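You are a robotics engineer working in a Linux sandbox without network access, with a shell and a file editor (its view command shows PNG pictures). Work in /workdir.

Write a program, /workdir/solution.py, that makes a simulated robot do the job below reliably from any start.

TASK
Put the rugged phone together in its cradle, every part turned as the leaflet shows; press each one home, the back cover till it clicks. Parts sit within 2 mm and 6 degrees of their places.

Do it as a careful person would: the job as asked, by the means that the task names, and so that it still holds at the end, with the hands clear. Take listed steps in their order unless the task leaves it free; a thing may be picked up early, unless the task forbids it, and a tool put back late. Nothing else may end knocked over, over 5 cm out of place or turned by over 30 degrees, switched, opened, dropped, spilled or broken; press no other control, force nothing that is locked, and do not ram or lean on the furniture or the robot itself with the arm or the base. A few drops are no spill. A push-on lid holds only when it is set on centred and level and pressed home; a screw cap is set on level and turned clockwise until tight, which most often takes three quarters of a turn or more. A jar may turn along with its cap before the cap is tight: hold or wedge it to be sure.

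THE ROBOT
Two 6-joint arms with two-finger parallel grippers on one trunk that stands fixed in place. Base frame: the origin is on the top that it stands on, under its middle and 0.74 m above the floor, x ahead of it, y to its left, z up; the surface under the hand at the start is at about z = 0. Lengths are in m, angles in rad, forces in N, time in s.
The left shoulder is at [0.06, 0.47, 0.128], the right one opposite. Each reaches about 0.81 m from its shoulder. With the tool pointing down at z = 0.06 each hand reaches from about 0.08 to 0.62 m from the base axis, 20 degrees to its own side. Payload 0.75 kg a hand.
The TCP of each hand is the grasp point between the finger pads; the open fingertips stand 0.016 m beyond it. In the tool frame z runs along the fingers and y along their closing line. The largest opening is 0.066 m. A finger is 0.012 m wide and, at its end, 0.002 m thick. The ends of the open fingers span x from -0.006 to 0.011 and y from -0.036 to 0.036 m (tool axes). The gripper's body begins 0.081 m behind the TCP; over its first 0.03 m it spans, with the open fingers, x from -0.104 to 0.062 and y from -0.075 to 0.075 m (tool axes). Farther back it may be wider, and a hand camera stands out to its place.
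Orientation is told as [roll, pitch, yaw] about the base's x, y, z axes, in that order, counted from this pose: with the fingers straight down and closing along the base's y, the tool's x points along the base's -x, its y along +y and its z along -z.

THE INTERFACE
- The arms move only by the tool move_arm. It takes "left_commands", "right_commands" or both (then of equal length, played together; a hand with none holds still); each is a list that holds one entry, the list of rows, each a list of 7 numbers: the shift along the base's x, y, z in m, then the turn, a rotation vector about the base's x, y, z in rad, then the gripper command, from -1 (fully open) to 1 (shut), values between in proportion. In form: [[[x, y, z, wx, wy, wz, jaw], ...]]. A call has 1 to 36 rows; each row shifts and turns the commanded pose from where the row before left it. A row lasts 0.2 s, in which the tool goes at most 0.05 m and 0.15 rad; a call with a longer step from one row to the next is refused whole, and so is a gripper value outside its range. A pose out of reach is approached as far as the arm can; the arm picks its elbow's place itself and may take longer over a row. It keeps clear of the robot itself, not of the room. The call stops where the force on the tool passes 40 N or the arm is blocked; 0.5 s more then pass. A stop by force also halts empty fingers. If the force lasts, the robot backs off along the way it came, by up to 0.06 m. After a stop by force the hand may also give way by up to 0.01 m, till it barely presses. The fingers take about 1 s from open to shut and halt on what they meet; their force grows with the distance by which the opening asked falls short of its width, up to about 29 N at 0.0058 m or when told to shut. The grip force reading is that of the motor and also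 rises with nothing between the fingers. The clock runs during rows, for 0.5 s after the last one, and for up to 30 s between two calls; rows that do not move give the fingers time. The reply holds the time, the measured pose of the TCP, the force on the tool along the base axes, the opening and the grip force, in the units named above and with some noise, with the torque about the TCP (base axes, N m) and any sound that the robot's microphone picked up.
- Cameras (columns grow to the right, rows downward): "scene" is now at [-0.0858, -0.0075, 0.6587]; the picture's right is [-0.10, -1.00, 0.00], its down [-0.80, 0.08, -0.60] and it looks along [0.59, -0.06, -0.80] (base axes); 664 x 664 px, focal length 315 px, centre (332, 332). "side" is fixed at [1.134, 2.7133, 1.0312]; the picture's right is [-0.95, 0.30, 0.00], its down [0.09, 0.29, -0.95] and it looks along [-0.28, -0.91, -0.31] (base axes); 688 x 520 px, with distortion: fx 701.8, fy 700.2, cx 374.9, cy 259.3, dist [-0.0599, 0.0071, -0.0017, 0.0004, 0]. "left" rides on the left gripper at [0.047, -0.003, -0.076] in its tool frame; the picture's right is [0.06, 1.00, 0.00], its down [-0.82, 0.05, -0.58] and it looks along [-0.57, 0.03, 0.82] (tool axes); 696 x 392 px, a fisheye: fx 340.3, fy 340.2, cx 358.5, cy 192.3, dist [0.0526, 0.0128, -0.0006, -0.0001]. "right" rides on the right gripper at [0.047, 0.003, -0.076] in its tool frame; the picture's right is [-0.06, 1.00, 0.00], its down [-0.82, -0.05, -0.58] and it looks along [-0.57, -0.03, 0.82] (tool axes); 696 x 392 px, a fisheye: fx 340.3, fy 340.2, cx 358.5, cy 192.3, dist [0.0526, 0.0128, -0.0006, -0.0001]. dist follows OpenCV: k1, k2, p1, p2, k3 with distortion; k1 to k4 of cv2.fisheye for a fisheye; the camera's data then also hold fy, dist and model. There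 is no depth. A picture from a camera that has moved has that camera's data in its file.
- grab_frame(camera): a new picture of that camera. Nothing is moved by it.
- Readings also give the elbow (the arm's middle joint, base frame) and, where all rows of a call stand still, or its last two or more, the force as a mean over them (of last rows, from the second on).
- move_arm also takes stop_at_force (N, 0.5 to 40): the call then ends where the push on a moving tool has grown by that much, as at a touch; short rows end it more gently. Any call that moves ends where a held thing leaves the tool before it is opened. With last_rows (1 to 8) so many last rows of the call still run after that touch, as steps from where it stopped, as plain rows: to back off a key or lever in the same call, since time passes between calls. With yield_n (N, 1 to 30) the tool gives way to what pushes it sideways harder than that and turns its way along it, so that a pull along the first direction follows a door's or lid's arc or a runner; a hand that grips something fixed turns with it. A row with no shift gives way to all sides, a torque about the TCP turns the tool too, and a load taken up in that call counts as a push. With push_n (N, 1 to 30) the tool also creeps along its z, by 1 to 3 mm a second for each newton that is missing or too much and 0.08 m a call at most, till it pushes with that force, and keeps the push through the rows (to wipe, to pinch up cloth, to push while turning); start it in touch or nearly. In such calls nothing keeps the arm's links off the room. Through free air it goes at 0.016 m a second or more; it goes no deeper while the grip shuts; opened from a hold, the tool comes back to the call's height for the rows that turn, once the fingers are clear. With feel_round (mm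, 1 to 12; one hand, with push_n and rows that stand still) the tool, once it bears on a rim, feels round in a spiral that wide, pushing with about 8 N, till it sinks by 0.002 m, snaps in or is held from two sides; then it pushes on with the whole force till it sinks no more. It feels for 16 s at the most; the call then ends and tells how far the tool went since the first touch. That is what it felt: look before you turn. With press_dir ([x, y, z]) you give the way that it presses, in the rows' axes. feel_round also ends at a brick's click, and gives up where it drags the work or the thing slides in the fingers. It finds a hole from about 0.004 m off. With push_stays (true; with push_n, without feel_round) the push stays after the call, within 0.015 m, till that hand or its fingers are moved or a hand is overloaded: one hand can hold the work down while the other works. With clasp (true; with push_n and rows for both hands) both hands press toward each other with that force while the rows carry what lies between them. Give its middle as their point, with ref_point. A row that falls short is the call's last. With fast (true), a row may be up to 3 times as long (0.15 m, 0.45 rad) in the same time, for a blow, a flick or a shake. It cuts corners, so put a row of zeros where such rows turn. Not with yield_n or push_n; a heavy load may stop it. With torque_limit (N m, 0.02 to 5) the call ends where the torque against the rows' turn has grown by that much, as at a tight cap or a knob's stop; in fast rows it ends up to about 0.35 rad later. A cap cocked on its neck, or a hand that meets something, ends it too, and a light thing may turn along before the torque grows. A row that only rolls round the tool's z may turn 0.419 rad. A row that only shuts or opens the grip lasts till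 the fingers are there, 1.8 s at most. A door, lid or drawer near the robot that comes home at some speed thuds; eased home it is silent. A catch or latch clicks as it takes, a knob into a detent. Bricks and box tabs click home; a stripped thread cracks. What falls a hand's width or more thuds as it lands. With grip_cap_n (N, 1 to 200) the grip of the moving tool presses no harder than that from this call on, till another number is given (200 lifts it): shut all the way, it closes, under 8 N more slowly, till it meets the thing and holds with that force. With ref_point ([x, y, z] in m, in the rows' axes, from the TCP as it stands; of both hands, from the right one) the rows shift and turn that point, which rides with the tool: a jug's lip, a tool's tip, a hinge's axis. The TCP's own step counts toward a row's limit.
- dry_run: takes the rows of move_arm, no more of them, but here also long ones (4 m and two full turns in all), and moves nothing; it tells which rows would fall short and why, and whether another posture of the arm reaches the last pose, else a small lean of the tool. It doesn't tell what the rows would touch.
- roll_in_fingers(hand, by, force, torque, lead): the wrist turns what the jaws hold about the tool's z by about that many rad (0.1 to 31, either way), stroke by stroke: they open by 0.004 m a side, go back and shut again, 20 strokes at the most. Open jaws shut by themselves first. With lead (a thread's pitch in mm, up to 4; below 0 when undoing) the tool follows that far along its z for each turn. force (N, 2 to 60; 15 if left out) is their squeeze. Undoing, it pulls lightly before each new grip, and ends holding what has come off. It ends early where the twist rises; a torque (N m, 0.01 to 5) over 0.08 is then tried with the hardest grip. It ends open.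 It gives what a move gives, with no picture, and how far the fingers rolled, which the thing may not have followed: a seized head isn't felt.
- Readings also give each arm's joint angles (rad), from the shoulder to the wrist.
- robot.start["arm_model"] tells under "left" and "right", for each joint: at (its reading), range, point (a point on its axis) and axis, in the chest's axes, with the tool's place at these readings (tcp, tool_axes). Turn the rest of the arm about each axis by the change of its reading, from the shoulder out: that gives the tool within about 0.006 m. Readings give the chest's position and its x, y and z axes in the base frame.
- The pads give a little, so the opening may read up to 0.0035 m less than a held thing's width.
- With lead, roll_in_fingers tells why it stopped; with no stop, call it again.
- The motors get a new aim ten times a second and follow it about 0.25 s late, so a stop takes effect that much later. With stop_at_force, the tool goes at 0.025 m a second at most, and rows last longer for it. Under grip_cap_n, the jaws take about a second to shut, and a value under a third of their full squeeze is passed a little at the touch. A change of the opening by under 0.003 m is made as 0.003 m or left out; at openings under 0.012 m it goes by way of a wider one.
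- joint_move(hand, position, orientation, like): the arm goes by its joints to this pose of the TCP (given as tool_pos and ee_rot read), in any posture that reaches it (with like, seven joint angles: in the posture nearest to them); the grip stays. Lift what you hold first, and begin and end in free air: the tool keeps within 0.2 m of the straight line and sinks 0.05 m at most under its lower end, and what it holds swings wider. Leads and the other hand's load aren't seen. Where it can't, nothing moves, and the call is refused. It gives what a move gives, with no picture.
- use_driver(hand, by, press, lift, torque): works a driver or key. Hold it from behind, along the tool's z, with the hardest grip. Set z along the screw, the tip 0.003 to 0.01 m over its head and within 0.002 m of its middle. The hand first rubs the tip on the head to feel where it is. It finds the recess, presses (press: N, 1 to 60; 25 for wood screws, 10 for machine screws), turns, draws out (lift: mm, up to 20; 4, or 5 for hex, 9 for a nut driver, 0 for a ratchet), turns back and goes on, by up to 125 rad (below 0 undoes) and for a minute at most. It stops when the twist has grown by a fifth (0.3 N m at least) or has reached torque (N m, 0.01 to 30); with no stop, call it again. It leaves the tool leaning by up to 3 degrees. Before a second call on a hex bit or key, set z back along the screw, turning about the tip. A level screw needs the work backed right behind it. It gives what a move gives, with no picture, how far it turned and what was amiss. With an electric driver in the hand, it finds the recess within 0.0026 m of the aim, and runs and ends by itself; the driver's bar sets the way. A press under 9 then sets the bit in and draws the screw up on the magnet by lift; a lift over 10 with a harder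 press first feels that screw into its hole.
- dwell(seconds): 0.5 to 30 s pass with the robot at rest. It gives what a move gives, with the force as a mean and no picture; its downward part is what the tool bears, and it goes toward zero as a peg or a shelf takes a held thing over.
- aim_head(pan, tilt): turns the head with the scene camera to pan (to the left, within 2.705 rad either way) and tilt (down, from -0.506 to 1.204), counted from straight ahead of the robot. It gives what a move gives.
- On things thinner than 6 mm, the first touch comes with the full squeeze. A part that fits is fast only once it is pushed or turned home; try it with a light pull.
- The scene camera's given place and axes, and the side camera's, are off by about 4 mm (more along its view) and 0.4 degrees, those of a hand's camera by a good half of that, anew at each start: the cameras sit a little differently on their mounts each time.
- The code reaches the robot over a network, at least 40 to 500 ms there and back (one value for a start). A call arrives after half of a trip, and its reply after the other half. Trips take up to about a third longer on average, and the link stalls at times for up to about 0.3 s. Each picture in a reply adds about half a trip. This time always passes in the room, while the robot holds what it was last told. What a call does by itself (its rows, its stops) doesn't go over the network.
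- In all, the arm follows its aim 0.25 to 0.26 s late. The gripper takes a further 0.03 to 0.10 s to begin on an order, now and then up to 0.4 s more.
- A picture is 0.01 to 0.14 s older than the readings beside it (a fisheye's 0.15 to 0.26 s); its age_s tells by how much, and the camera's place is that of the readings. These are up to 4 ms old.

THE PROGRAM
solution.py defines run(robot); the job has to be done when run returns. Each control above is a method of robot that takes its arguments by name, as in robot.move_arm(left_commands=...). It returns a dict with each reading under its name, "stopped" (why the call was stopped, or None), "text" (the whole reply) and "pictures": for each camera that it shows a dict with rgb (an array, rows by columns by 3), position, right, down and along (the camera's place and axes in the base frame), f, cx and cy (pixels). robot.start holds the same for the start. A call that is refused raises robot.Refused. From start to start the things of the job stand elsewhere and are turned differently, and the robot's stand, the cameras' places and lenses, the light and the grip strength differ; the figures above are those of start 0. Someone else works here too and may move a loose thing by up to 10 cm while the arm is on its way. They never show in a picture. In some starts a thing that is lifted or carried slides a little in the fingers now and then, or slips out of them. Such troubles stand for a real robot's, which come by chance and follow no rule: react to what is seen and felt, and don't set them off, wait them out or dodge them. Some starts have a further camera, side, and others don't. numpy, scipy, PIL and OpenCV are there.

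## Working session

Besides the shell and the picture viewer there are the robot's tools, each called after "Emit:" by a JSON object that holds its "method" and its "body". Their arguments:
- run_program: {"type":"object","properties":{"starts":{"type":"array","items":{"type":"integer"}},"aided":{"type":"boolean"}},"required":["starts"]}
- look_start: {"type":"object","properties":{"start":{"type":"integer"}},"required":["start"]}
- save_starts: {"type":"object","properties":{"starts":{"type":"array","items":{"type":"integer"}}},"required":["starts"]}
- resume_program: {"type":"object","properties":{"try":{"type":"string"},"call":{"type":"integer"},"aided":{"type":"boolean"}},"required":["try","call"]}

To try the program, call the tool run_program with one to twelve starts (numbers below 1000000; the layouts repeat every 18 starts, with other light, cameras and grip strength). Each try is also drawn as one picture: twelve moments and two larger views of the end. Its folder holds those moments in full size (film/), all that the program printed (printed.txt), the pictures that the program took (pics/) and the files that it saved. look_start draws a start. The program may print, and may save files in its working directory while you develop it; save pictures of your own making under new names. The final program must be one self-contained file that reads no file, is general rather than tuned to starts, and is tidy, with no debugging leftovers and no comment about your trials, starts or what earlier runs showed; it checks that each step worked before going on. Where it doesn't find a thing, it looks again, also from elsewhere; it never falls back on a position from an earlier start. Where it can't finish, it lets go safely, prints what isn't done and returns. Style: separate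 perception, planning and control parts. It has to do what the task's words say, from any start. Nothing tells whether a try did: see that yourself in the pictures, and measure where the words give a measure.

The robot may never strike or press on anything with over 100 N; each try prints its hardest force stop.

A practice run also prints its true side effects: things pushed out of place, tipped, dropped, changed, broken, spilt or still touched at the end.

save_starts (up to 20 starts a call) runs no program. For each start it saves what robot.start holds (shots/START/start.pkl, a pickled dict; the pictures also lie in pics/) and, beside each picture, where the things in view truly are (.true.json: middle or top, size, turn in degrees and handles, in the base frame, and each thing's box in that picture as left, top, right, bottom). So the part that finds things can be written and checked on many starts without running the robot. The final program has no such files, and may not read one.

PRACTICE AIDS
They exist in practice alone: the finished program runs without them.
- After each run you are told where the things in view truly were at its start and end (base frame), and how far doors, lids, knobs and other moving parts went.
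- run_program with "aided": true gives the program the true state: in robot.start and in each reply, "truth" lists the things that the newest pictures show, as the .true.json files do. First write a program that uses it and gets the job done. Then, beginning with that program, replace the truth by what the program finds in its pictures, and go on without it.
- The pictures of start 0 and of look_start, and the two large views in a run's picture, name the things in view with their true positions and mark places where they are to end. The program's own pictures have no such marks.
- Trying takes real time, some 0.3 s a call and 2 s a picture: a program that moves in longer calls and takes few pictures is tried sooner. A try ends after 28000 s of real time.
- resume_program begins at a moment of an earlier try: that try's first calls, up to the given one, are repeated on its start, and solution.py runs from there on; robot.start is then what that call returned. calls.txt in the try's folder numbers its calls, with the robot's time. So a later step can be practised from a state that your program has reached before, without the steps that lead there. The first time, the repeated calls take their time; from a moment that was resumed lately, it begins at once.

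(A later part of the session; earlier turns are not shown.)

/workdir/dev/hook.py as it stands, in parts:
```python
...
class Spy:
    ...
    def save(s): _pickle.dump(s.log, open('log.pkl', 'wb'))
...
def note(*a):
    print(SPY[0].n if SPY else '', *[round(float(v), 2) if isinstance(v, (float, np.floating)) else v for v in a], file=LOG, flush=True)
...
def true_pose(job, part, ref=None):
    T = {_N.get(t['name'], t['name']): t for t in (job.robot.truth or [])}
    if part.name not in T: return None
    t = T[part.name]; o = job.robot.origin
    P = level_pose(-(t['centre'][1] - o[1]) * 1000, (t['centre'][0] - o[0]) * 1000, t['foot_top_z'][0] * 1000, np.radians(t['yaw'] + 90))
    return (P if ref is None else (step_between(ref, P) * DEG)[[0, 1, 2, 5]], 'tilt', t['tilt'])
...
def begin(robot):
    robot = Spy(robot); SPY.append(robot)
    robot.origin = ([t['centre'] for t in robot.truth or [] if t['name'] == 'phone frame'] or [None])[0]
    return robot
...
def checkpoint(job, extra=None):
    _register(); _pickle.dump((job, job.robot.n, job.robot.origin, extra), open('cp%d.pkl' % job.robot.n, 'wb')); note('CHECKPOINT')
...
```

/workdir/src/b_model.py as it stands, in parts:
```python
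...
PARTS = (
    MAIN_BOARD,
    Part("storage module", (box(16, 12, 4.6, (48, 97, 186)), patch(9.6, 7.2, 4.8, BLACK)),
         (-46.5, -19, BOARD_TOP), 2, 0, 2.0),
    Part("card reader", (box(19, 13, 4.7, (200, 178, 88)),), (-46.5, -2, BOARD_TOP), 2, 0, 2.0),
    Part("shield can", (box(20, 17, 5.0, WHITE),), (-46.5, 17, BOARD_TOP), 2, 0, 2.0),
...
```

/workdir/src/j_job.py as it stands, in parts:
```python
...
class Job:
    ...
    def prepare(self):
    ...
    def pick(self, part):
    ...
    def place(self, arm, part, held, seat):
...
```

```bash
cd /workdir; cat src/h_control.py
```

```text
# ======================================================================================
# Control
# ======================================================================================

FULL_OPENING = 66.0


class Setback(Exception):
    """A step that did not work out and may be tried again."""


class Play:
    """Each joint sticks within a band around its aim. This tracks the band and the aim's place in it."""
    WIDTH = np.array([4.0, 13.0, 7.0, 3.0, 1.5, 5.0]) / 1000
    JITTER = np.array([0.8, 1.2, 1.5, 1.0, 3.0, 1.5]) / 1000

    def __init__(self):
        self.slack, self.width = np.zeros(6), self.WIDTH.copy()
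        self.covariance = np.array([np.diag([width, 0.3 * width]) ** 2 for width in self.WIDTH])

    def forget(self):
        self.slack[:] = 0.0
        self.covariance[:, 0, 0], self.covariance[:, 0, 1], self.covariance[:, 1, 0] = (3 * self.WIDTH) ** 2, 0.0, 0.0

    def update(self, aimed, moved, last_run):
        """last_run is how far each joint was meant to go since it last turned back."""
        self.slack += aimed - moved
        self.covariance[:, 0, 0] += (0.05 * np.abs(moved).max()) ** 2 + 0.0004 ** 2
        self.covariance[:, 1, 1] += (0.01 * self.WIDTH) ** 2
        for joint in range(6):
            side = np.sign(last_run[joint])
            if not (abs(last_run[joint]) > 0.01 or side * moved[joint] > 0.001):
                side = np.sign(self.slack[joint])
                if abs(self.slack[joint]) < self.width[joint]:
                    continue
            row, covariance = np.array([1.0, -side]), self.covariance[joint]
            gain = covariance @ row / (row @ covariance @ row + self.JITTER[joint] ** 2)
            change = gain * (side * self.width[joint] - self.slack[joint])
            self.slack[joint] += change[0]
            self.width[joint] += change[1]
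            covariance -= np.outer(gain, row @ covariance)
        self.width = np.clip(self.width, 0.4 * self.WIDTH, 2.0 * self.WIDTH)
        self.slack = np.clip(self.slack, -self.width, self.width)


class Arm:
    """One arm, steered by the pose of the point between its fingertips."""
    STIFFNESS = np.array([52.0, 330.0, 175.0, 50.0, 90.0, 50.0]) * 1000

    def __init__(self, robot, name, base):
        self.robot, self.name, self.side = robot, name, -1 if name == "left" else 1
        self.chain = Chain(robot.start["arm_model"][name], np.array(robot.start["chest position"]))
        self.play, self.jaw, self.snaps, self.load = Play(), -1.0, 0, np.zeros(6)
        self.read(robot.start)
        tips = self.chain.forward(self.joints)[0] @ TIP
        self.model = HandModel(self.chain, base, inverse(tips) @ camera_pose(robot.start["pictures"][name]))

    def read(self, reply):
        own = {key[len(self.name) + 1:]: value for key, value in reply.items() if key.startswith(self.name)}
        axes = Rotation.from_euler("xyz", own["ee_rot"]).as_matrix() * (-1, 1, -1)
        self.joints = self.chain.solve(make_pose(1000 * np.array(own["tool_pos"]), axes),
                                       np.array(own["joint angles"])[Chain.JOINTS])
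        self.opening, self.support = 1000 * own["grip_width"], own.get("mean force", own["force"])[2]
        self.reply = reply

    @property
    def tips(self):
        return self.model.forward(self.joints)[0]

    def miss(self, target):
        return step_between(self.tips, target)

    def send(self, steps):
        """Plays steps, given in the base's axes, and counts the snaps that are heard meanwhile."""
        rows = [[*(float(v) for v in np.r_[step[:3] / 1000, step[3:]]), self.jaw] for step in steps]
        reply = self.robot.move_arm(**{self.name + "_commands": [rows]})
        self.read(reply)
        heard = str(reply.get("heard"))
        self.snaps += heard.count("snap") + heard.count("click")
        if reply["stopped"]:
            self.play.forget()
            self.load = np.zeros(6)
            raise Setback(f"the {self.name} arm was stopped: {reply['stopped']}")

    def aim(self, joints, slack):
        """What the motors have to aim at for the joints to stand there against their weight."""
        points = self.chain.forward(joints)[2]
        reach = np.linalg.norm((points[4] - points[1])[:2])
        return joints + slack + np.array([0, 13 - 0.06 * reach, -15, 0, 0, 0]) / 1000

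    def steer(self, aims, rest):
        poses = [self.chain.forward(aim)[0] for aim in aims]
        self.send([step_between(*pair) for pair in zip(poses, poses[1:])] + [np.zeros(6)] * rest)

    def follow(self, targets, rest):
        """Goes through joint targets, a row each, taking up the play wherever a joint turns back."""
        start, place, slack = self.joints, self.joints, self.play.slack
        aims, last_run = [self.aim(place, slack)], np.zeros(6)
        for target in targets:
            way = np.where(abs(target - place) > 0.002, target - place, 0.0)
            last_run = np.where(way * last_run < 0, way, last_run + way)
            place, slack = place + way, np.where(way != 0, np.sign(way) * self.play.width, slack)
            aims.append(self.aim(place, slack))
        self.steer(aims, rest)
        self.play.update(place + slack - start - self.play.slack, self.joints - start, last_run)

    def line(self, step, pace):
        """Joint targets along a straight step, easing in and out, up to so many millimetres apart."""
        start, targets = self.tips, [self.joints]
        count = int(1.5 * max(np.linalg.norm(step[:3]), 250 * np.linalg.norm(step[3:])) / pace) + 2
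        for phase in np.arange(1, count + 1) / count:
            targets.append(self.model.solve(nudged(start, step * phase ** 2 * (3 - 2 * phase)), targets[-1]))
        return targets[1:]

    def move(self, target, pace=25.0, rest=1):
        """Goes straight to a pose, turning the long way round where the wrist would meet its limit."""
        step = self.miss(target)
        targets = self.line(step, pace)
        if abs(targets[-1][5]) > np.pi:
            step[3:] -= 2 * np.pi * unit(step[3:])
            targets = self.line(step, pace)
        for batch in np.array_split(targets, len(targets) // 32 + 1):
            self.follow(batch, rest)

    def rise(self, height, rest=1):
        self.move(shifted(self.tips, z=height - self.tips[2, 3]), 6.0, rest)

    def slopes(self):
        """The level directions out from the shoulder and round it, and the joints' rates for those and up."""
        tips, axes, points = self.model.forward(self.joints)
        outwards = unit((points[4] - points[1]) * (1, 1, 0))
        ways = np.array([outwards, np.cross(UP, outwards), UP])
        return ways, np.linalg.solve(twists(axes, points, tips[:3, 3]), np.r_[ways.T, np.zeros((3, 3))]).T

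    def cone(self):
        """The least and most way outwards per way down at which neither shoulder nor elbow turns back."""
        outwards, _, up = self.slopes()[1]
        bounds = up[1:3] / outwards[1:3]
        return max([-0.6, *bounds[bounds < 0]]), min([0.6, *bounds[bounds > 0]])

    def shift(self, sideways, down):
        """A small step without turning, which the arm makes most evenly. It takes up the waist's play."""
        start, (ways, rates) = self.joints, self.slopes()
        way = np.array([np.clip(ways[0, :2] @ sideways, *sorted(down * np.array(self.cone()))), ways[1, :2] @ sideways, -down])
        wanted = way @ rates
        if abs(wanted[0]) > 0.0003:
            way[1] += 0.7 * (np.sign(wanted[0]) * self.play.width[0] - self.play.slack[0]) / rates[1, 0]
        turn = self.chain.forward(start)[0][:3, :3] @ self.tips[:3, :3].T
        self.send([np.r_[turn @ (way @ ways), 0, 0, 0] / 2] * 2)
        self.play.update(way @ rates, self.joints - start, wanted)

    def slant(self):
        """The level part, per way down, of the descent that leaves most room to steer."""
        return self.slopes()[0][0, :2] * np.mean(self.cone())

    def glide(self, target, within=0.3):
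        """Sinks to a pose in ever shorter steps, steering sideways on the way."""
        for _ in range(24):
            miss = self.miss(target)[:3]
            if miss[2] > -within:
                break
            down, slant = min(5.0, 0.25 - 0.4 * miss[2]), self.slant()
            astray = miss[:2] + slant * miss[2]
            self.shift(slant * down + astray * np.clip(abs(astray), 0.5, 0.9), down)
            TRACE.append(self.miss(target))
        return self.miss(target)

    def lean(self, force):
        """Winds the joints up so that the fingertips, resting on something, press straight down."""
        tips, axes, points = self.model.forward(self.joints)
        load = -force * twists(axes, points, tips[:3, 3])[2] / self.STIFFNESS
        aims = self.aim(self.joints, self.play.slack) + np.linspace(self.load, load, 4)
        self.load = load
        self.steer(aims, rest=3)

    def open_to(self, opening):
        self.jaw = float(np.clip(1 - 2 * opening / FULL_OPENING, -1, 1))
        self.send([np.zeros(6)] * 3)

    def picture(self):
        return self.robot.grab_frame(camera=self.name)["pictures"][self.name]

    def look(self):
        """A new view from the hand, and the covariance of its pose."""
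        pose, covariance = self.model.camera(self.joints)
        return hand_view(self.picture(), pose, self.model.mount, self.opening), covariance
```

```bash
cd /workdir; cat src/j_job.py dev/hook.py dev/x5.py dev/lib.py build.sh
```

```text
# ======================================================================================
# The job
# ======================================================================================

CARRY = 36.0
CALIBRATION_POSES = ((0, 0, 55, 0), (70, 20, 55, 0), (40, 0, 60, 1.4), (70, -10, 60, -1.4))
SURVEY_POSES = ((170, -60, 170), (260, 0, 170), (200, 100, 170), (70, 80, 160))


class Job:
    def __init__(self, robot):
        self.robot = robot
        picture = robot.start["pictures"]["scene"]
        _, cradle = search(View(picture, camera_pose(picture)), CRADLE, (300, 0), (400, 600), 0.0)
        base = inverse(level_pose(*cradle[:3, 3], wrapped(yaw_of(cradle) + np.pi / 2, np.pi) - np.pi / 2))
        self.arms = [Arm(robot, name, base) for name in ("left", "right")]
        self.frame, self.places, self.seated = np.eye(4), {}, {}

    def solids(self):
        return ([(pose, part.size) for part, pose in self.places.items()]
                + [(self.frame @ pose, part.size) for part, pose in self.seated.items()])

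    def park(self, arm):
        arm.move(downward(arm.side * 330, 0, 180))

    def calibrate(self, arm):
        arm.move(downward(0, -15, 130))
        shots = []
        for opening in (16, 40, FULL_OPENING):
            arm.open_to(opening)
            shots.append((arm.picture(), arm.opening))
        arm.model.mount = fit_mount(shots, arm.model.mount).pose
        pose, covariance = arm.model.camera(arm.joints)
        arm.model.learn(arm.joints, first_camera_fit(hand_view(shots[-1][0], pose, arm.model.mount, arm.opening), covariance))
        for x, y, z, yaw in CALIBRATION_POSES:
            arm.move(downward(arm.side * x, y, z, arm.side * yaw), rest=2)
            self.look(arm)

    def look(self, arm, solids=()):
        """A view from the hand. Whatever it shows of the cradle goes into the arm's calibration."""
        view, covariance = arm.look()
        fit = fit_camera(view, covariance, [*self.solids(), *solids], untouched=not self.places)
        if fit.seen > 15 and fit.agreement > 0.6:
            arm.model.learn(arm.joints, fit)
        note("look", arm.name, "seen %.0f %.2f" % (fit.seen, fit.agreement), step_between(view.pose, fit.pose) * DEG)
        return view.at(arm.model.camera(arm.joints)[0])

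    def survey(self, arm):
        views = []
        for x, y, z in SURVEY_POSES:
            arm.move(downward(arm.side * x, y, z), rest=2)
            views.append(self.look(arm))
        return views

    def prepare(self):
        for arm in self.arms:
            self.park(arm)
        views = []
        for arm in self.arms:
            self.calibrate(arm)
            views += self.survey(arm)
            self.park(arm)
        self.places = find_parts(views, PARTS)

    def descend(self, arm, target, height, turn=0.012):
        """Comes down from a height over a pose, first getting the hand's turn right."""
        for lift in (height + 12, height):
            for _ in range(3):
                arm.move(shifted(target, *(-arm.slant() * lift), lift), pace=8)
                if lift == height or np.linalg.norm(arm.miss(target)[3:]) < turn:
                    break
        TRACE.clear(); TRACE.append(arm.miss(target))

    def pick(self, part):
        pose = self.places[part]
        arm, hold = plan_grasp(self.arms, part, pose)
        for other in self.arms:
            if other is not arm and other.tips[2, 3] < 150:
                other.rise(60)
                self.park(other)
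        width = part.size[part.grip_axis]
        arm.jaw = float(np.clip(1 - 2 * (width + 14) / FULL_OPENING, -1, 1))
        note("pick", part.name, arm.name, hold[:3, 2], hold[:3, 0])
        arm.move(shifted(pose @ hold, z=40), rest=2)
        note("moved", arm.miss(shifted(pose @ hold, z=40)) * DEG)
        views = [self.look(arm)]
        likeness, pose = search(views[0], part, pose[:3, 3], (20, 20), pose[2, 3], yaw_of(pose) + np.radians(np.arange(-12, 13, 3)))
        fit = fit_part(views, part, pose, spread((2, 2, 0.3), (0.1, 0.1, 4)))
        note("first", likeness, fit.seen, fit.agreement, fit.pose[:3, 3], np.degrees(yaw_of(fit.pose)))
        pose = fit.pose
        arm.move(shifted(pose @ hold, *(-arm.slant() * 20), 20), pace=8)
        TRACE.clear(); TRACE.append(arm.miss(pose @ hold))
        clear = part.size[2] - part.grip_height + 3
        note("glide", arm.glide(shifted(pose @ hold, *(-arm.slant() * clear), clear), 1.5) * DEG)
        views.append(self.look(arm))
        fit = fit_part(views, part, pose, spread((1, 1, 0.3), (0.1, 0.1, 2)))
        note("second", fit.seen, fit.agreement, fit.pose[:3, 3], np.degrees(yaw_of(fit.pose)))
        pose = fit.pose
        note("glide", arm.glide(pose @ hold, 0.5) * DEG); keep_trace(arm)
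        arm.open_to(0)
        note("grip", arm.opening, width, arm.miss(pose @ hold) * DEG)
        del self.places[part]
        held = inverse(arm.tips) @ pose
        held[1, 3] = inverse(hold)[1, 3]
        if part.symmetry and part is not COVER:
            held[:3, :3] = hold[:3, :3].T
        arm.rise(arm.tips[2, 3] + CARRY - pose[2, 3], rest=2)
        held, _ = self.check_hold(arm, part, held)
        return arm, held, seat_for(part, pose)

    def check_hold(self, arm, part, held):
        view = self.look(arm, [(arm.tips @ held, part.size)])
        fit = fit_part([view.at(arm.model.mount)], part, held, spread((1.0, 0.3, 0.5), (0.5, 2.0, 0.5)))
        note("hold", fit.seen, fit.agreement, fit.pose[:3, 3], step_between(held, fit.pose) * DEG)
        overlay(view.at(arm.model.mount), part, fit.pose)
        return fit.pose, view

    def track_phone(self, view, solids):
        fit = fit_phone(view, self.frame, self.seated, solids)
        note("phone", fit.seen, fit.agreement, step_between(np.eye(4), fit.pose) * DEG, np.sqrt(np.diag(fit.covariance)) * DEG)
        if fit.agreement < 0.5:
            return self.frame
        self.frame = level_pose(*fit.pose[:2, 3], 0.0, yaw_of(fit.pose))
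        return fit.pose

    def place(self, arm, part, held, seat):
        arm.move(shifted(self.frame @ seat @ inverse(held), z=CARRY - seat[2, 3]), rest=2)
        for attempt in range(5):
            target = self.frame @ seat @ inverse(held)
            for _ in range(3):
                if np.linalg.norm(arm.miss(target)[3:]) > 0.3 / np.linalg.norm(part.size[:2] / 2):
                    arm.move(shifted(target, z=24), pace=8)
                    note("turn", arm.miss(target) * DEG)
            arm.move(shifted(target, *(-arm.slant() * 11), 14), pace=8, rest=2)
            held, view = self.check_hold(arm, part, held)
            target = self.track_phone(view, [(arm.tips @ held, part.size)]) @ seat @ inverse(held)
            TRACE.clear(); TRACE.append(arm.miss(shifted(target, z=3)))
            arm.glide(shifted(target, z=3)); keep_trace(arm)
            miss = step_between(arm.tips @ held, target @ held)
            note("glide", miss * DEG)
            if np.abs(miss[:2]).max() < 0.45:
                break
            arm.rise(target[2, 3] + 24)
        idle, top, sent, snaps = arm.support, arm.tips[2, 3], 0.0, arm.snaps
        for _ in range(7):
            arm.shift(0.5 * arm.miss(target)[:2], 0.9)
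            sent += 0.9
            note("sink", arm.miss(target) * DEG, arm.support - idle, arm.reply[arm.name + "_force"], extra(arm.reply))
            if sent - (top - arm.tips[2, 3]) > 2.0:
                break
        arm.shift(np.zeros(2), -(sent - (top - arm.tips[2, 3])))
        note("relaxed", arm.miss(target) * DEG, arm.support - idle)
        arm.open_to(part.size[part.grip_axis] + 5.5)
        note("released", arm.opening, arm.miss(target) * DEG, extra(arm.reply))
        arm.rise(target[2, 3] + 16)
        note("risen", arm.miss(target) * DEG)
        self.inspect(arm, part, seat, hold=inverse(held))
        self.press(arm, part, seat, target)
        self.inspect(arm, part, seat, hold=inverse(held))
        self.seated[part] = seat

    def inspect(self, arm, part, seat, hold):
        arm.jaw = -1.0
        arm.move(shifted(self.frame @ seat @ hold, z=24), pace=8, rest=4)
        view = self.look(arm, [(self.frame @ seat, part.size)])
        pose = self.track_phone(view, [(self.frame @ seat, part.size)]) @ seat
        others = [(self.frame @ pose, other.size) for other, pose in self.seated.items() if other is not MAIN_BOARD]
        fit = fit_part([view], part, pose, spread((1.0, 1.0, 1.0), (3, 3, 3)), others)
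        note("seated", fit.seen, fit.agreement, step_between(pose, fit.pose) * DEG, true_pose(self, part, seat))
        overlay(view, part, fit.pose)

    def press(self, arm, part, seat, target):
        top = MAIN_BOARD.body.top if part is MAIN_BOARD else part.size[2]
        spot = make_pose(apply(self.frame @ seat, (0, 0, top)), target[:3, :3])
        arm.jaw = 1.0
        arm.move(shifted(spot, *(-arm.slant() * 11), 13), pace=8, rest=3)
        TRACE.clear(); TRACE.append(arm.miss(shifted(spot, z=2)))
        note("glide", arm.glide(shifted(spot, z=2), 0.5) * DEG, arm.opening); keep_trace(arm)
        idle = arm.support
        for force in (5, 10, 15, 20, 25, 30, 5, 0):
            arm.lean(force)
            note("lean", force, arm.miss(spot) * DEG, arm.support - idle, arm.reply[arm.name + "_mean force"], extra(arm.reply))
        arm.rise(spot[2, 3] + 12)




# ---- dev hook
import pickle as _pickle, time as _time, traceback as _tb
np.set_printoptions(suppress=True, linewidth=200, precision=2)
DEG = np.array([1, 1, 1, 57.3, 57.3, 57.3])
class Spy:
    def __init__(s, r): s.r, s.start, s.Refused, s.log, s.n, s.truth = r, r.start, r.Refused, [], 0, r.start.get('truth')
    def __getattr__(s, name):
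        if name.startswith('__') or 'r' not in s.__dict__: raise AttributeError(name)
        def call(**k):
            rep = getattr(s.r, name)(**k); s.n += 1
            if rep.get('truth'): s.truth = rep['truth']
            s.log.append((name, k, rep)); return rep
        return call
    def __getstate__(s): return {}
    def save(s): _pickle.dump(s.log, open('log.pkl', 'wb'))
LOG = open('notes.txt', 'a'); SPY = []
def note(*a):
    print(SPY[0].n if SPY else '', *[round(float(v), 2) if isinstance(v, (float, np.floating)) else v for v in a], file=LOG, flush=True)
def extra(rep):
    return [l for l in rep['text'].split('\n') if not l.startswith(('left_', 'right_', 'time', 'chest', 'head ', 'left joints', 'right joints'))] or ''
_N = {'phone main board': 'main board', 'rugged battery': 'battery'}
def true_pose(job, part, ref=None):
    T = {_N.get(t['name'], t['name']): t for t in (job.robot.truth or [])}
    if part.name not in T: return None
    t = T[part.name]; o = job.robot.origin
    P = level_pose(-(t['centre'][1] - o[1]) * 1000, (t['centre'][0] - o[0]) * 1000, t['foot_top_z'][0] * 1000, np.radians(t['yaw'] + 90))
    return (P if ref is None else (step_between(ref, P) * DEG)[[0, 1, 2, 5]], 'tilt', t['tilt'])
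def overlay(view, part, pose):
    e = part_edges(part, apply(inverse(pose), view.position)).placed(pose); p = view.project(e.points); ok = view.shows(p)
    c = view.project(apply(pose, (0, 0, 4))); r = int(max(60, abs(p - c).max() * 1.3)); k = 180 / r
    im = cv2.warpAffine(view.image.astype(np.uint8), np.array([[-k, 0, 180 + k * c[0]], [0, -k, 180 + k * c[1]]]), (360, 360), flags=cv2.INTER_CUBIC)
    for q, o in zip(180 - k * (p - c), ok): cv2.circle(im, tuple(np.round(q * 8).astype(int).tolist()), 6, (0, 255, 0) if o else (255, 0, 0), -1, cv2.LINE_AA, 3)
    n = SPY[0].n if SPY else 0; cv2.putText(im, str(n), (3, 14), 0, .5, (255, 255, 0)); cv2.imwrite('ov%04d.png' % n, im[..., ::-1])
def begin(robot):
    robot = Spy(robot); SPY.append(robot)
    robot.origin = ([t['centre'] for t in robot.truth or [] if t['name'] == 'phone frame'] or [None])[0]
    return robot
def _register():
    import sys, types
    m = sys.modules['sol'] = types.ModuleType('sol')
    for k, v in list(globals().items()):
        if isinstance(v, type) and v.__module__ in (__name__, 'sol'): v.__module__ = 'sol'; setattr(m, k, v)
def checkpoint(job, extra=None):
    _register(); _pickle.dump((job, job.robot.n, job.robot.origin, extra), open('cp%d.pkl' % job.robot.n, 'wb')); note('CHECKPOINT')
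def restore(robot, path):
    _register(); job, n, origin, ex = _pickle.load(open(path, 'rb')); job.robot = robot; robot.n = n; robot.origin = origin
    for a in job.arms: a.robot = robot
    return job, ex
TRACE = []; TRACES = []
def keep_trace(arm):
    ways = arm.slopes()[0]; TRACES.append((SPY[0].n, arm.name, arm.cone(), np.array([np.r_[ways @ m[:3], m[3:]] for m in TRACE]))); _pickle.dump(TRACES, open('traces.pkl', 'wb'))
def run(robot):
    robot = begin(robot)
    try:
        job = Job(robot); job.prepare(); checkpoint(job)
        for part in PARTS[:14]:
            arm, held, seat = job.pick(part); checkpoint(job, (held, seat)); job.place(arm, part, held, seat); checkpoint(job)
    except Exception: print(_tb.format_exc())
    robot.save()
import glob,pickle,json,sys,time
for f in sorted(glob.glob('/workdir/src/[a-y]_*.py')): exec(compile(open(f).read(),f,'exec'))
from PIL import Image,ImageDraw
np.set_printoptions(suppress=True,linewidth=200,precision=2)
NAMES={'phone main board':'main board','rugged battery':'battery'}
def truth_of(things):
    T={NAMES.get(t['name'],t['name']):t for t in things}; o=T['phone frame']['centre']
    return {n:level_pose(-(t['centre'][1]-o[1])*1000,(t['centre'][0]-o[0])*1000,t['foot_top_z'][0]*1000,np.radians(t['yaw']+90)) for n,t in T.items()}
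def truth(k): return truth_of(json.load(open('/workdir/shots/%d/pics/000_scene.true.json'%k))['things'])
BY={p.name:p for p in PARTS}
import types
def load_cp(path):
    m=sys.modules['sol']=types.ModuleType('sol'); m.__dict__.update(globals())
    m.Spy=type('Spy',(),{})
    return pickle.load(open(path,'rb'))
def views_of(run,cp,calls=None,first=0):
    """hand views of a logged run, placed with the checkpoint's calibration"""
    job=load_cp(run+'/'+cp)[0]; L=pickle.load(open(run+'/log.pkl','rb')); A={a.name:a for a in job.arms}; out={}
    for n,(name,kw,rep) in enumerate(L,first+1):
        if name=='move_arm':
            for a in A.values(): a.read(rep)
        elif name=='grab_frame' and kw['camera'] in A and (calls is None or n in calls):
            a=A[kw['camera']]; pose,cov=a.model.camera(a.joints)
            out[n]=(hand_view(rep['pictures'][a.name],pose,a.model.mount,a.opening),cov,a.tips,a.opening)
    return job,out
#!/bin/sh
cd /workdir; if [ -n "$1" ]; then cat src/[a-y]_*.py dev/hook.py "$@" > solution.py; else cat src/[a-z]_*.py > solution.py; fi
python3 -m py_compile solution.py; rm -rf __pycache__
```

```bash
cd /workdir; ls runs/017_start0 | head -30; head -120 runs/017_start0/notes.txt | cut -c1-220
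```

```text
calls.txt
cp111.pkl
cp128.pkl
cp163.pkl
cp179.pkl
cp249.pkl
cp264.pkl
cp307.pkl
cp322.pkl
cp358.pkl
cp372.pkl
cp441.pkl
cp456.pkl
cp494.pkl
cp512.pkl
cp52.pkl
cp547.pkl
cp566.pkl
cp613.pkl
cp629.pkl
cp67.pkl
cp684.pkl
cp700.pkl
cp753.pkl
cp768.pkl
cp831.pkl
cp846.pkl
cp900.pkl
cp915.pkl
cp968.pkl
11 look left seen 190 0.97 [ 0.39 -0.82 -0.47  0.19  0.03 -0.02]
13 look left seen 152 1.00 [ 0.24  0.81 -0.02  0.03  0.04 -0.03]
15 look left seen 206 0.99 [ 0.16 -0.27  0.    0.02 -0.02  0.15]
18 look left seen 88 0.97 [-0.01  0.04  0.11  0.01  0.    0.04]
20 look left seen 141 0.95 [-0.04  0.3  -0.39  0.01 -0.02  0.02]
22 look left seen 190 0.96 [-0.19 -0.3   0.57 -0.01  0.03 -0.01]
24 look left seen 0 0.00 [0. 0. 0. 0. 0. 0.]
26 look left seen 22 1.00 [ 0.01 -0.03 -0.01 -0.    0.   -0.  ]
36 look right seen 197 0.99 [ 0.24 -0.37  0.28  0.14 -0.02 -0.12]
38 look right seen 131 0.98 [-0.11 -0.33 -0.02 -0.    0.04  0.04]
40 look right seen 210 0.90 [-0.44  0.18 -0.23 -0.05 -0.09  0.11]
43 look right seen 82 0.97 [-0.2   0.23  0.02  0.01  0.02 -0.1 ]
45 look right seen 140 0.99 [-0.56 -0.5   0.32 -0.02 -0.   -0.01]
47 look right seen 156 0.91 [-0.06 -0.43  0.27  0.    0.03 -0.01]
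49 look right seen 0 0.00 [0. 0. 0. 0. 0. 0.]
51 look right seen 0 0.00 [0. 0. 0. 0. 0. 0.]
52 CHECKPOINT
52 pick main board left [ 0.  0. -1.] [ 0. -1.  0.]
53 moved [-0.6   0.46  3.38  0.47 -0.12  0.08]
54 look left seen 0 0.00 [0. 0. 0. 0. 0. 0.]
54 first 0.69 331.3 0.9 [-165.35  120.22   16.71] 7.98
59 glide [ 0.92 -0.84 -0.99  0.14 -0.22 -0.  ]
60 look left seen 0 0.00 [0. 0. 0. 0. 0. 0.]
60 second 662.6 0.9 [-165.37  120.25   16.51] 7.91
64 glide [-1.01 -0.58 -0.35 -0.14  0.08 -0.15]
65 grip 27.9 29.0 [-1.01  0.25  0.35 -0.03  0.1  -0.15]
67 look left seen 0 0.00 [0. 0. 0. 0. 0. 0.]
67 hold 275.3 0.77 [-0.31  0.04  1.31] [ 0.08  0.04  0.07 -0.15  0.57 -0.32]
67 CHECKPOINT
70 look left seen 55 1.00 [ 0.07  0.13 -0.12  0.   -0.    0.04]
70 hold 275.3 0.77 [-0.39  0.04  1.48] [-0.08  0.    0.16 -0.01 -0.24 -0.04]
70 phone 70.1 0.96 [-0.03 -0.    0.06 -0.    0.01 -0.01] [0.09 0.06 0.15 0.08 0.07 0.06]
73 glide [ 0.9   0.59 -2.25 -0.07 -0.18 -0.03]
75 turn [  1.22   0.83 -22.85   0.19  -0.31  -0.12]
77 look left seen 59 1.00 [ 0.05  0.01 -0.14 -0.    0.03  0.  ]
77 hold 275.3 0.82 [-0.46  0.06  1.6 ] [-0.07  0.01  0.12  0.05 -0.27  0.08]
77 phone 62.3 0.98 [-0.1  -0.05  0.06 -0.   -0.01  0.01] [0.1  0.07 0.15 0.08 0.07 0.06]
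84 glide [ 0.27  0.35 -2.17 -0.53  0.65  0.09]
85 sink [ 0.39  0.46 -1.97 -0.53  0.65  0.09] 0.0 [0.2, 0.3, 0.9] 
86 sink [ 0.29 -0.13 -1.17 -0.53  0.65  0.09] 0.6 [-0.4, 0.1, 1.5] 
87 sink [ 0.29 -0.13 -1.07 -0.53  0.65  0.09] 3.0 [-0.7, 1.7, 3.9] 
88 sink [ 0.25 -0.14 -0.96 -0.59  0.76  0.09] 4.1 [-1.8, 2.2, 5.0] 
89 relaxed [ 0.26 -0.21 -1.06 -0.48  0.76  0.09] 2.4
90 released 34.7 [-1.44  0.22 -1.04 -0.48  1.11  0.09] 
91 risen [ 2.15  1.44 -8.41  0.05 -0.03  0.1 ]
93 look left seen 75 0.99 [ 0.22 -0.16 -0.05 -0.02 -0.02 -0.01]
93 phone 103.8 0.97 [-0.66  0.13  0.03  0.    0.01  0.01] [0.07 0.06 0.13 0.08 0.07 0.06]
93 seated 331.3 0.81 [ 0.1  -0.1  -0.23  0.35  1.    0.02] (array([0., 0., 0., 0.]), 'tilt', 0)
100 glide [ 0.19 -0.11  0.09 -0.23  0.54  0.19] 0.0
101 lean 5 [-0.04 -0.19 -1.1  -0.23  0.65  0.19] 7.47 [0.27, 0.09, 8.57] 
102 lean 10 [-0.05 -0.26 -0.91 -0.46  0.65  0.31] 11.36 [0.28, -0.14, 12.46] 
103 lean 15 [ 0.03 -0.21 -0.81 -0.63  0.64  0.32] 15.26 [1.36, -1.3, 16.36] 
104 lean 20 [ 0.28 -0.   -0.81 -0.64  0.76  0.09] 17.59 [2.08, -1.85, 18.69] 
105 lean 25 [ 0.48 -0.01 -0.81 -0.64  0.76  0.09] 22.3 [2.01, -1.95, 23.4] 
106 lean 30 [ 0.58  0.1  -0.71 -0.64  0.76  0.09] 28.1 [3.73, -5.44, 29.2] 
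107 lean 5 [ 0.55  0.19 -1.32 -0.58  0.53  0.08] 5.13 [-0.07, 0.75, 6.23] 
108 lean 0 [ 0.6   0.72 -1.72 -0.46  0.42  0.08] 2.11 [0.04, 0.64, 3.21] 
111 look left seen 75 1.00 [-0.08  0.14  0.11  0.03 -0.01  0.01]
111 phone 98.5 0.97 [-0.46 -0.52 -0.12 -0.01 -0.01  0.04] [0.07 0.07 0.13 0.08 0.07 0.06]
111 seated 331.3 0.95 [-0.54 -0.41  0.23 -0.41  1.87 -0.24] (array([-1., -1.,  0.,  0.]), 'tilt', 0)
111 CHECKPOINT
111 pick storage module left [ 0.  0. -1.] [ 0. -1.  0.]
112 moved [ 1.02 -0.24 -1.7  -0.17 -0.17  0.21]
113 look left seen 0 0.00 [0. 0. 0. 0. 0. 0.]
113 first 0.72 54.6 0.91 [-225.44  139.96   16.94] 80.48
119 glide [-0.12 -0.73 -1.28 -0.29  0.27 -0.43]
120 look left seen 0 0.00 [0. 0. 0. 0. 0. 0.]
120 second 109.2 0.83 [-225.57  140.02   16.9 ] 79.91
125 glide [-0.05  0.04  0.1  -0.28  0.28 -0.96]
126 grip 15.0 16.0 [-0.46  0.61  0.51 -0.04  0.37 -1.07]
128 look left seen 0 0.00 [0. 0. 0. 0. 0. 0.]
128 hold 37.3 0.72 [-0.57 -0.06  1.62] [-0.01 -0.06  0.13  0.03  0.78 -0.08]
128 CHECKPOINT
131 look left seen 55 1.00 [ 0.04  0.06 -0.06 -0.02  0.01  0.02]
131 hold 37.3 0.9 [-0.55  0.03  1.52] [ 0.02  0.09 -0.1   0.07  0.12 -0.11]
131 phone 97.13 0.86 [-0.74 -0.58  0.17  0.02 -0.   -0.03] [0.1  0.09 0.16 0.08 0.08 0.07]
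137 glide [-0.26  0.34 -3.01 -0.04  0.94  0.17]
138 sink [-0.24  0.65 -2.31 -0.04  0.94  0.18] 0.1 [0.9, -1.6, 1.3] 
139 sink [-0.47  0.46 -2.   -0.04  1.06  0.18] 0.0 [0.0, -0.4, 1.2] 
140 sink [-0.34  0.36 -1.2  -0.03  0.95  0.18] 1.8 [-0.2, 1.3, 3.0] 
141 sink [-0.57  0.16 -1.1  -0.04  1.06  0.18] 1.9 [0.7, 0.2, 3.1] 
142 sink [-0.81 -0.04 -0.99 -0.1   1.17  0.19] 3.5 [-0.6, 0.6, 4.7] 
143 relaxed [-0.81 -0.04 -0.89 -0.1   1.17  0.19] 3.5
144 released 21.8 [-0.02  0.43 -0.8   0.2   0.95  0.18] 
145 risen [  2.73   0.7  -12.86   0.26   0.25   0.29]
147 look left seen 87 1.00 [-0.07 -0.11  0.15 -0.   -0.02 -0.01]
147 phone 191.53 0.85 [-0.37 -0.48  0.08  0.03  0.02  0.  ] [0.06 0.09 0.14 0.07 0.07 0.07]
147 seated 54.6 0.89 [-0.14  0.39  0.32  0.62  0.63  0.82] (array([-0.5, -1. ,  1.3,  0. ]), 'tilt', 0)
152 glide [ 0.12 -0.27 -0.24 -0.15  0.26 -0.14] 0.0
153 lean 5 [ 0.85  0.02 -1.54 -0.15  0.15 -0.14] 4.74 [0.26, -0.54, 6.54] 
154 lean 10 [ 1.13  0.16 -1.24 -0.03  0.21 -0.25] 10.4 [1.19, -1.96, 12.2] 
155 lean 15 [ 1.56  0.13 -0.73  0.2   0.16 -0.25] 12.62 [0.65, -1.99, 14.42] 
156 lean 20 [ 1.21 -0.03 -0.03 -0.03  0.27 -0.19] 15.2 [1.83, -4.01, 17.0] ['heard: snap']
157 lean 25 [ 1.28 -0.02  0.07 -0.03  0.38 -0.18] 19.23 [2.65, -5.74, 21.03] 
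158 lean 30 [ 1.28 -0.02  0.17 -0.03  0.38 -0.18] 25.27 [3.18, -6.98, 27.07] 
159 lean 5 [ 1.29  0.01 -0.33  0.08  0.39 -0.24] 3.88 [-0.09, -1.12, 5.68] 
160 lean 0 [ 1.15 -0.   -0.44  0.09  0.16 -0.25] 0.43 [-0.99, 1.36, 2.23] 
163 look left seen 89 1.00 [ 0.15  0.01  0.03  0.02 -0.    0.01]
163 phone 193.83 0.89 [-0.92 -0.67  0.19  0.02 -0.01  0.02] [0.06 0.08 0.14 0.08 0.07 0.07]
163 seated 54.6 0.93 [-0.14  0.02  0.24  0.68  0.4   0.12] (array([-0.5, -1. ,  0.3,  0. ]), 'tilt', 0)
163 CHECKPOINT
163 pick card reader left [ 0.  0. -1.] [ 0. -1.  0.]
164 moved [ 1.34 -0.28 -1.71 -0.23 -0.25  0.14]
165 look left seen 0 0.00 [0. 0. 0. 0. 0. 0.]
165 first 0.83 39.7 0.94 [-45.57 120.15  16.99] 11.87
171 glide [ 0.8   0.07  0.44 -0.1   0.08 -0.04]
172 look left seen 0 0.00 [0. 0. 0. 0. 0. 0.]
172 second 79.4 0.93 [-45.63 120.16  16.94] 12.08
176 glide [-0.34  0.26 -0.39 -0.12  0.19  0.25]
177 grip 18.0 19.0 [-0.34 -0.59  0.11 -0.29  0.15  0.25]
179 look left seen 0 0.00 [0. 0. 0. 0. 0. 0.]
179 hold 19.55 0.98 [ 0.57 -0.    2.07] [ 0.06 -0.    0.18  0.02  0.99 -0.03]
179 CHECKPOINT
182 look left seen 56 1.00 [ 0.07  0.01  0.12 -0.   -0.03  0.02]
182 hold 19.55 0.79 [ 0.49 -0.    1.94] [-0.08 -0.   -0.13 -0.03 -0.53  0.06]
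182 phone 146.13 0.87 [-0.86 -0.55  0.12  0.01  0.   -0.03] [0.07 0.06 0.13 0.08 0.07 0.05]
192 glide [ 0.27  0.55 -3.22 -0.83  0.91 -0.04]
195 look left seen 54 1.00 [-0.02  0.28 -0.08  0.03 -0.01  0.04]
195 hold 19.55 0.86 [ 0.48 -0.    1.84] [-0.01 -0.   -0.1  -0.02 -0.46  0.03]
195 phone 143.33 0.87 [-0.69 -0.87  0.15  0.01 -0.01 -0.  ] [0.07 0.06 0.13 0.08 0.07 0.05]
```

View /workdir/start0/pics/000_scene.png

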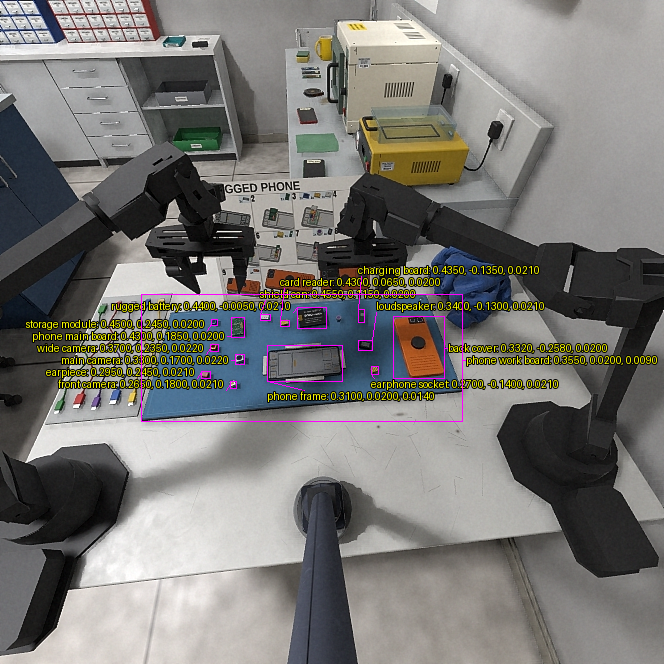

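```bash
cd /workdir; ls runs/017_start0 | grep -v '^cp\|^ov'; ls runs/017_start0/film; cat runs/017_start0/printed.txt | head; du -sh runs/017_start0 runs; df -h /workdir | tail -1; tail -3 runs/017_start0/calls.txt | cut -c1-200
```

```text
calls.txt
film
film.png
log.pkl
notes.txt
pics
printed.txt
solution.py
traces.pkl
00_0s.png
01_51s.png
02_89s.png
03_176s.png
04_243s.png
05_371s.png
06_514s.png
07_742s.png
08_869s.png
09_1070s.png
10_1249s.png
11_1483s.png
167M	runs/017_start0
434M	runs
/dev/vda        252G  2.4G   79G   3% /
966 1480.7 s move_arm
967 1483.0 s move_arm
968 1483.2 s grab_frame
```

```bash
cd /workdir; cat > dev/x5.py <<'EOF'
def run(robot):
    robot = begin(robot)
    try:
        job = Job(robot); job.prepare(); checkpoint(job)
        note('found', [p.name for p in PARTS if p not in job.places])
        for part in PARTS[:14]:
            try:
                note('truth', part.name, true_pose(job, part, job.places[part]))
                arm, held, seat = job.pick(part); checkpoint(job, (held, seat)); job.place(arm, part, held, seat); checkpoint(job)
            except Exception:
                print(part.name, _tb.format_exc()[-300:]); note('EXC', _tb.format_exc()); break
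    except Exception: print(_tb.format_exc())
    robot.save()
EOF
./build.sh dev/x5.py
```

```text
(no output)
```

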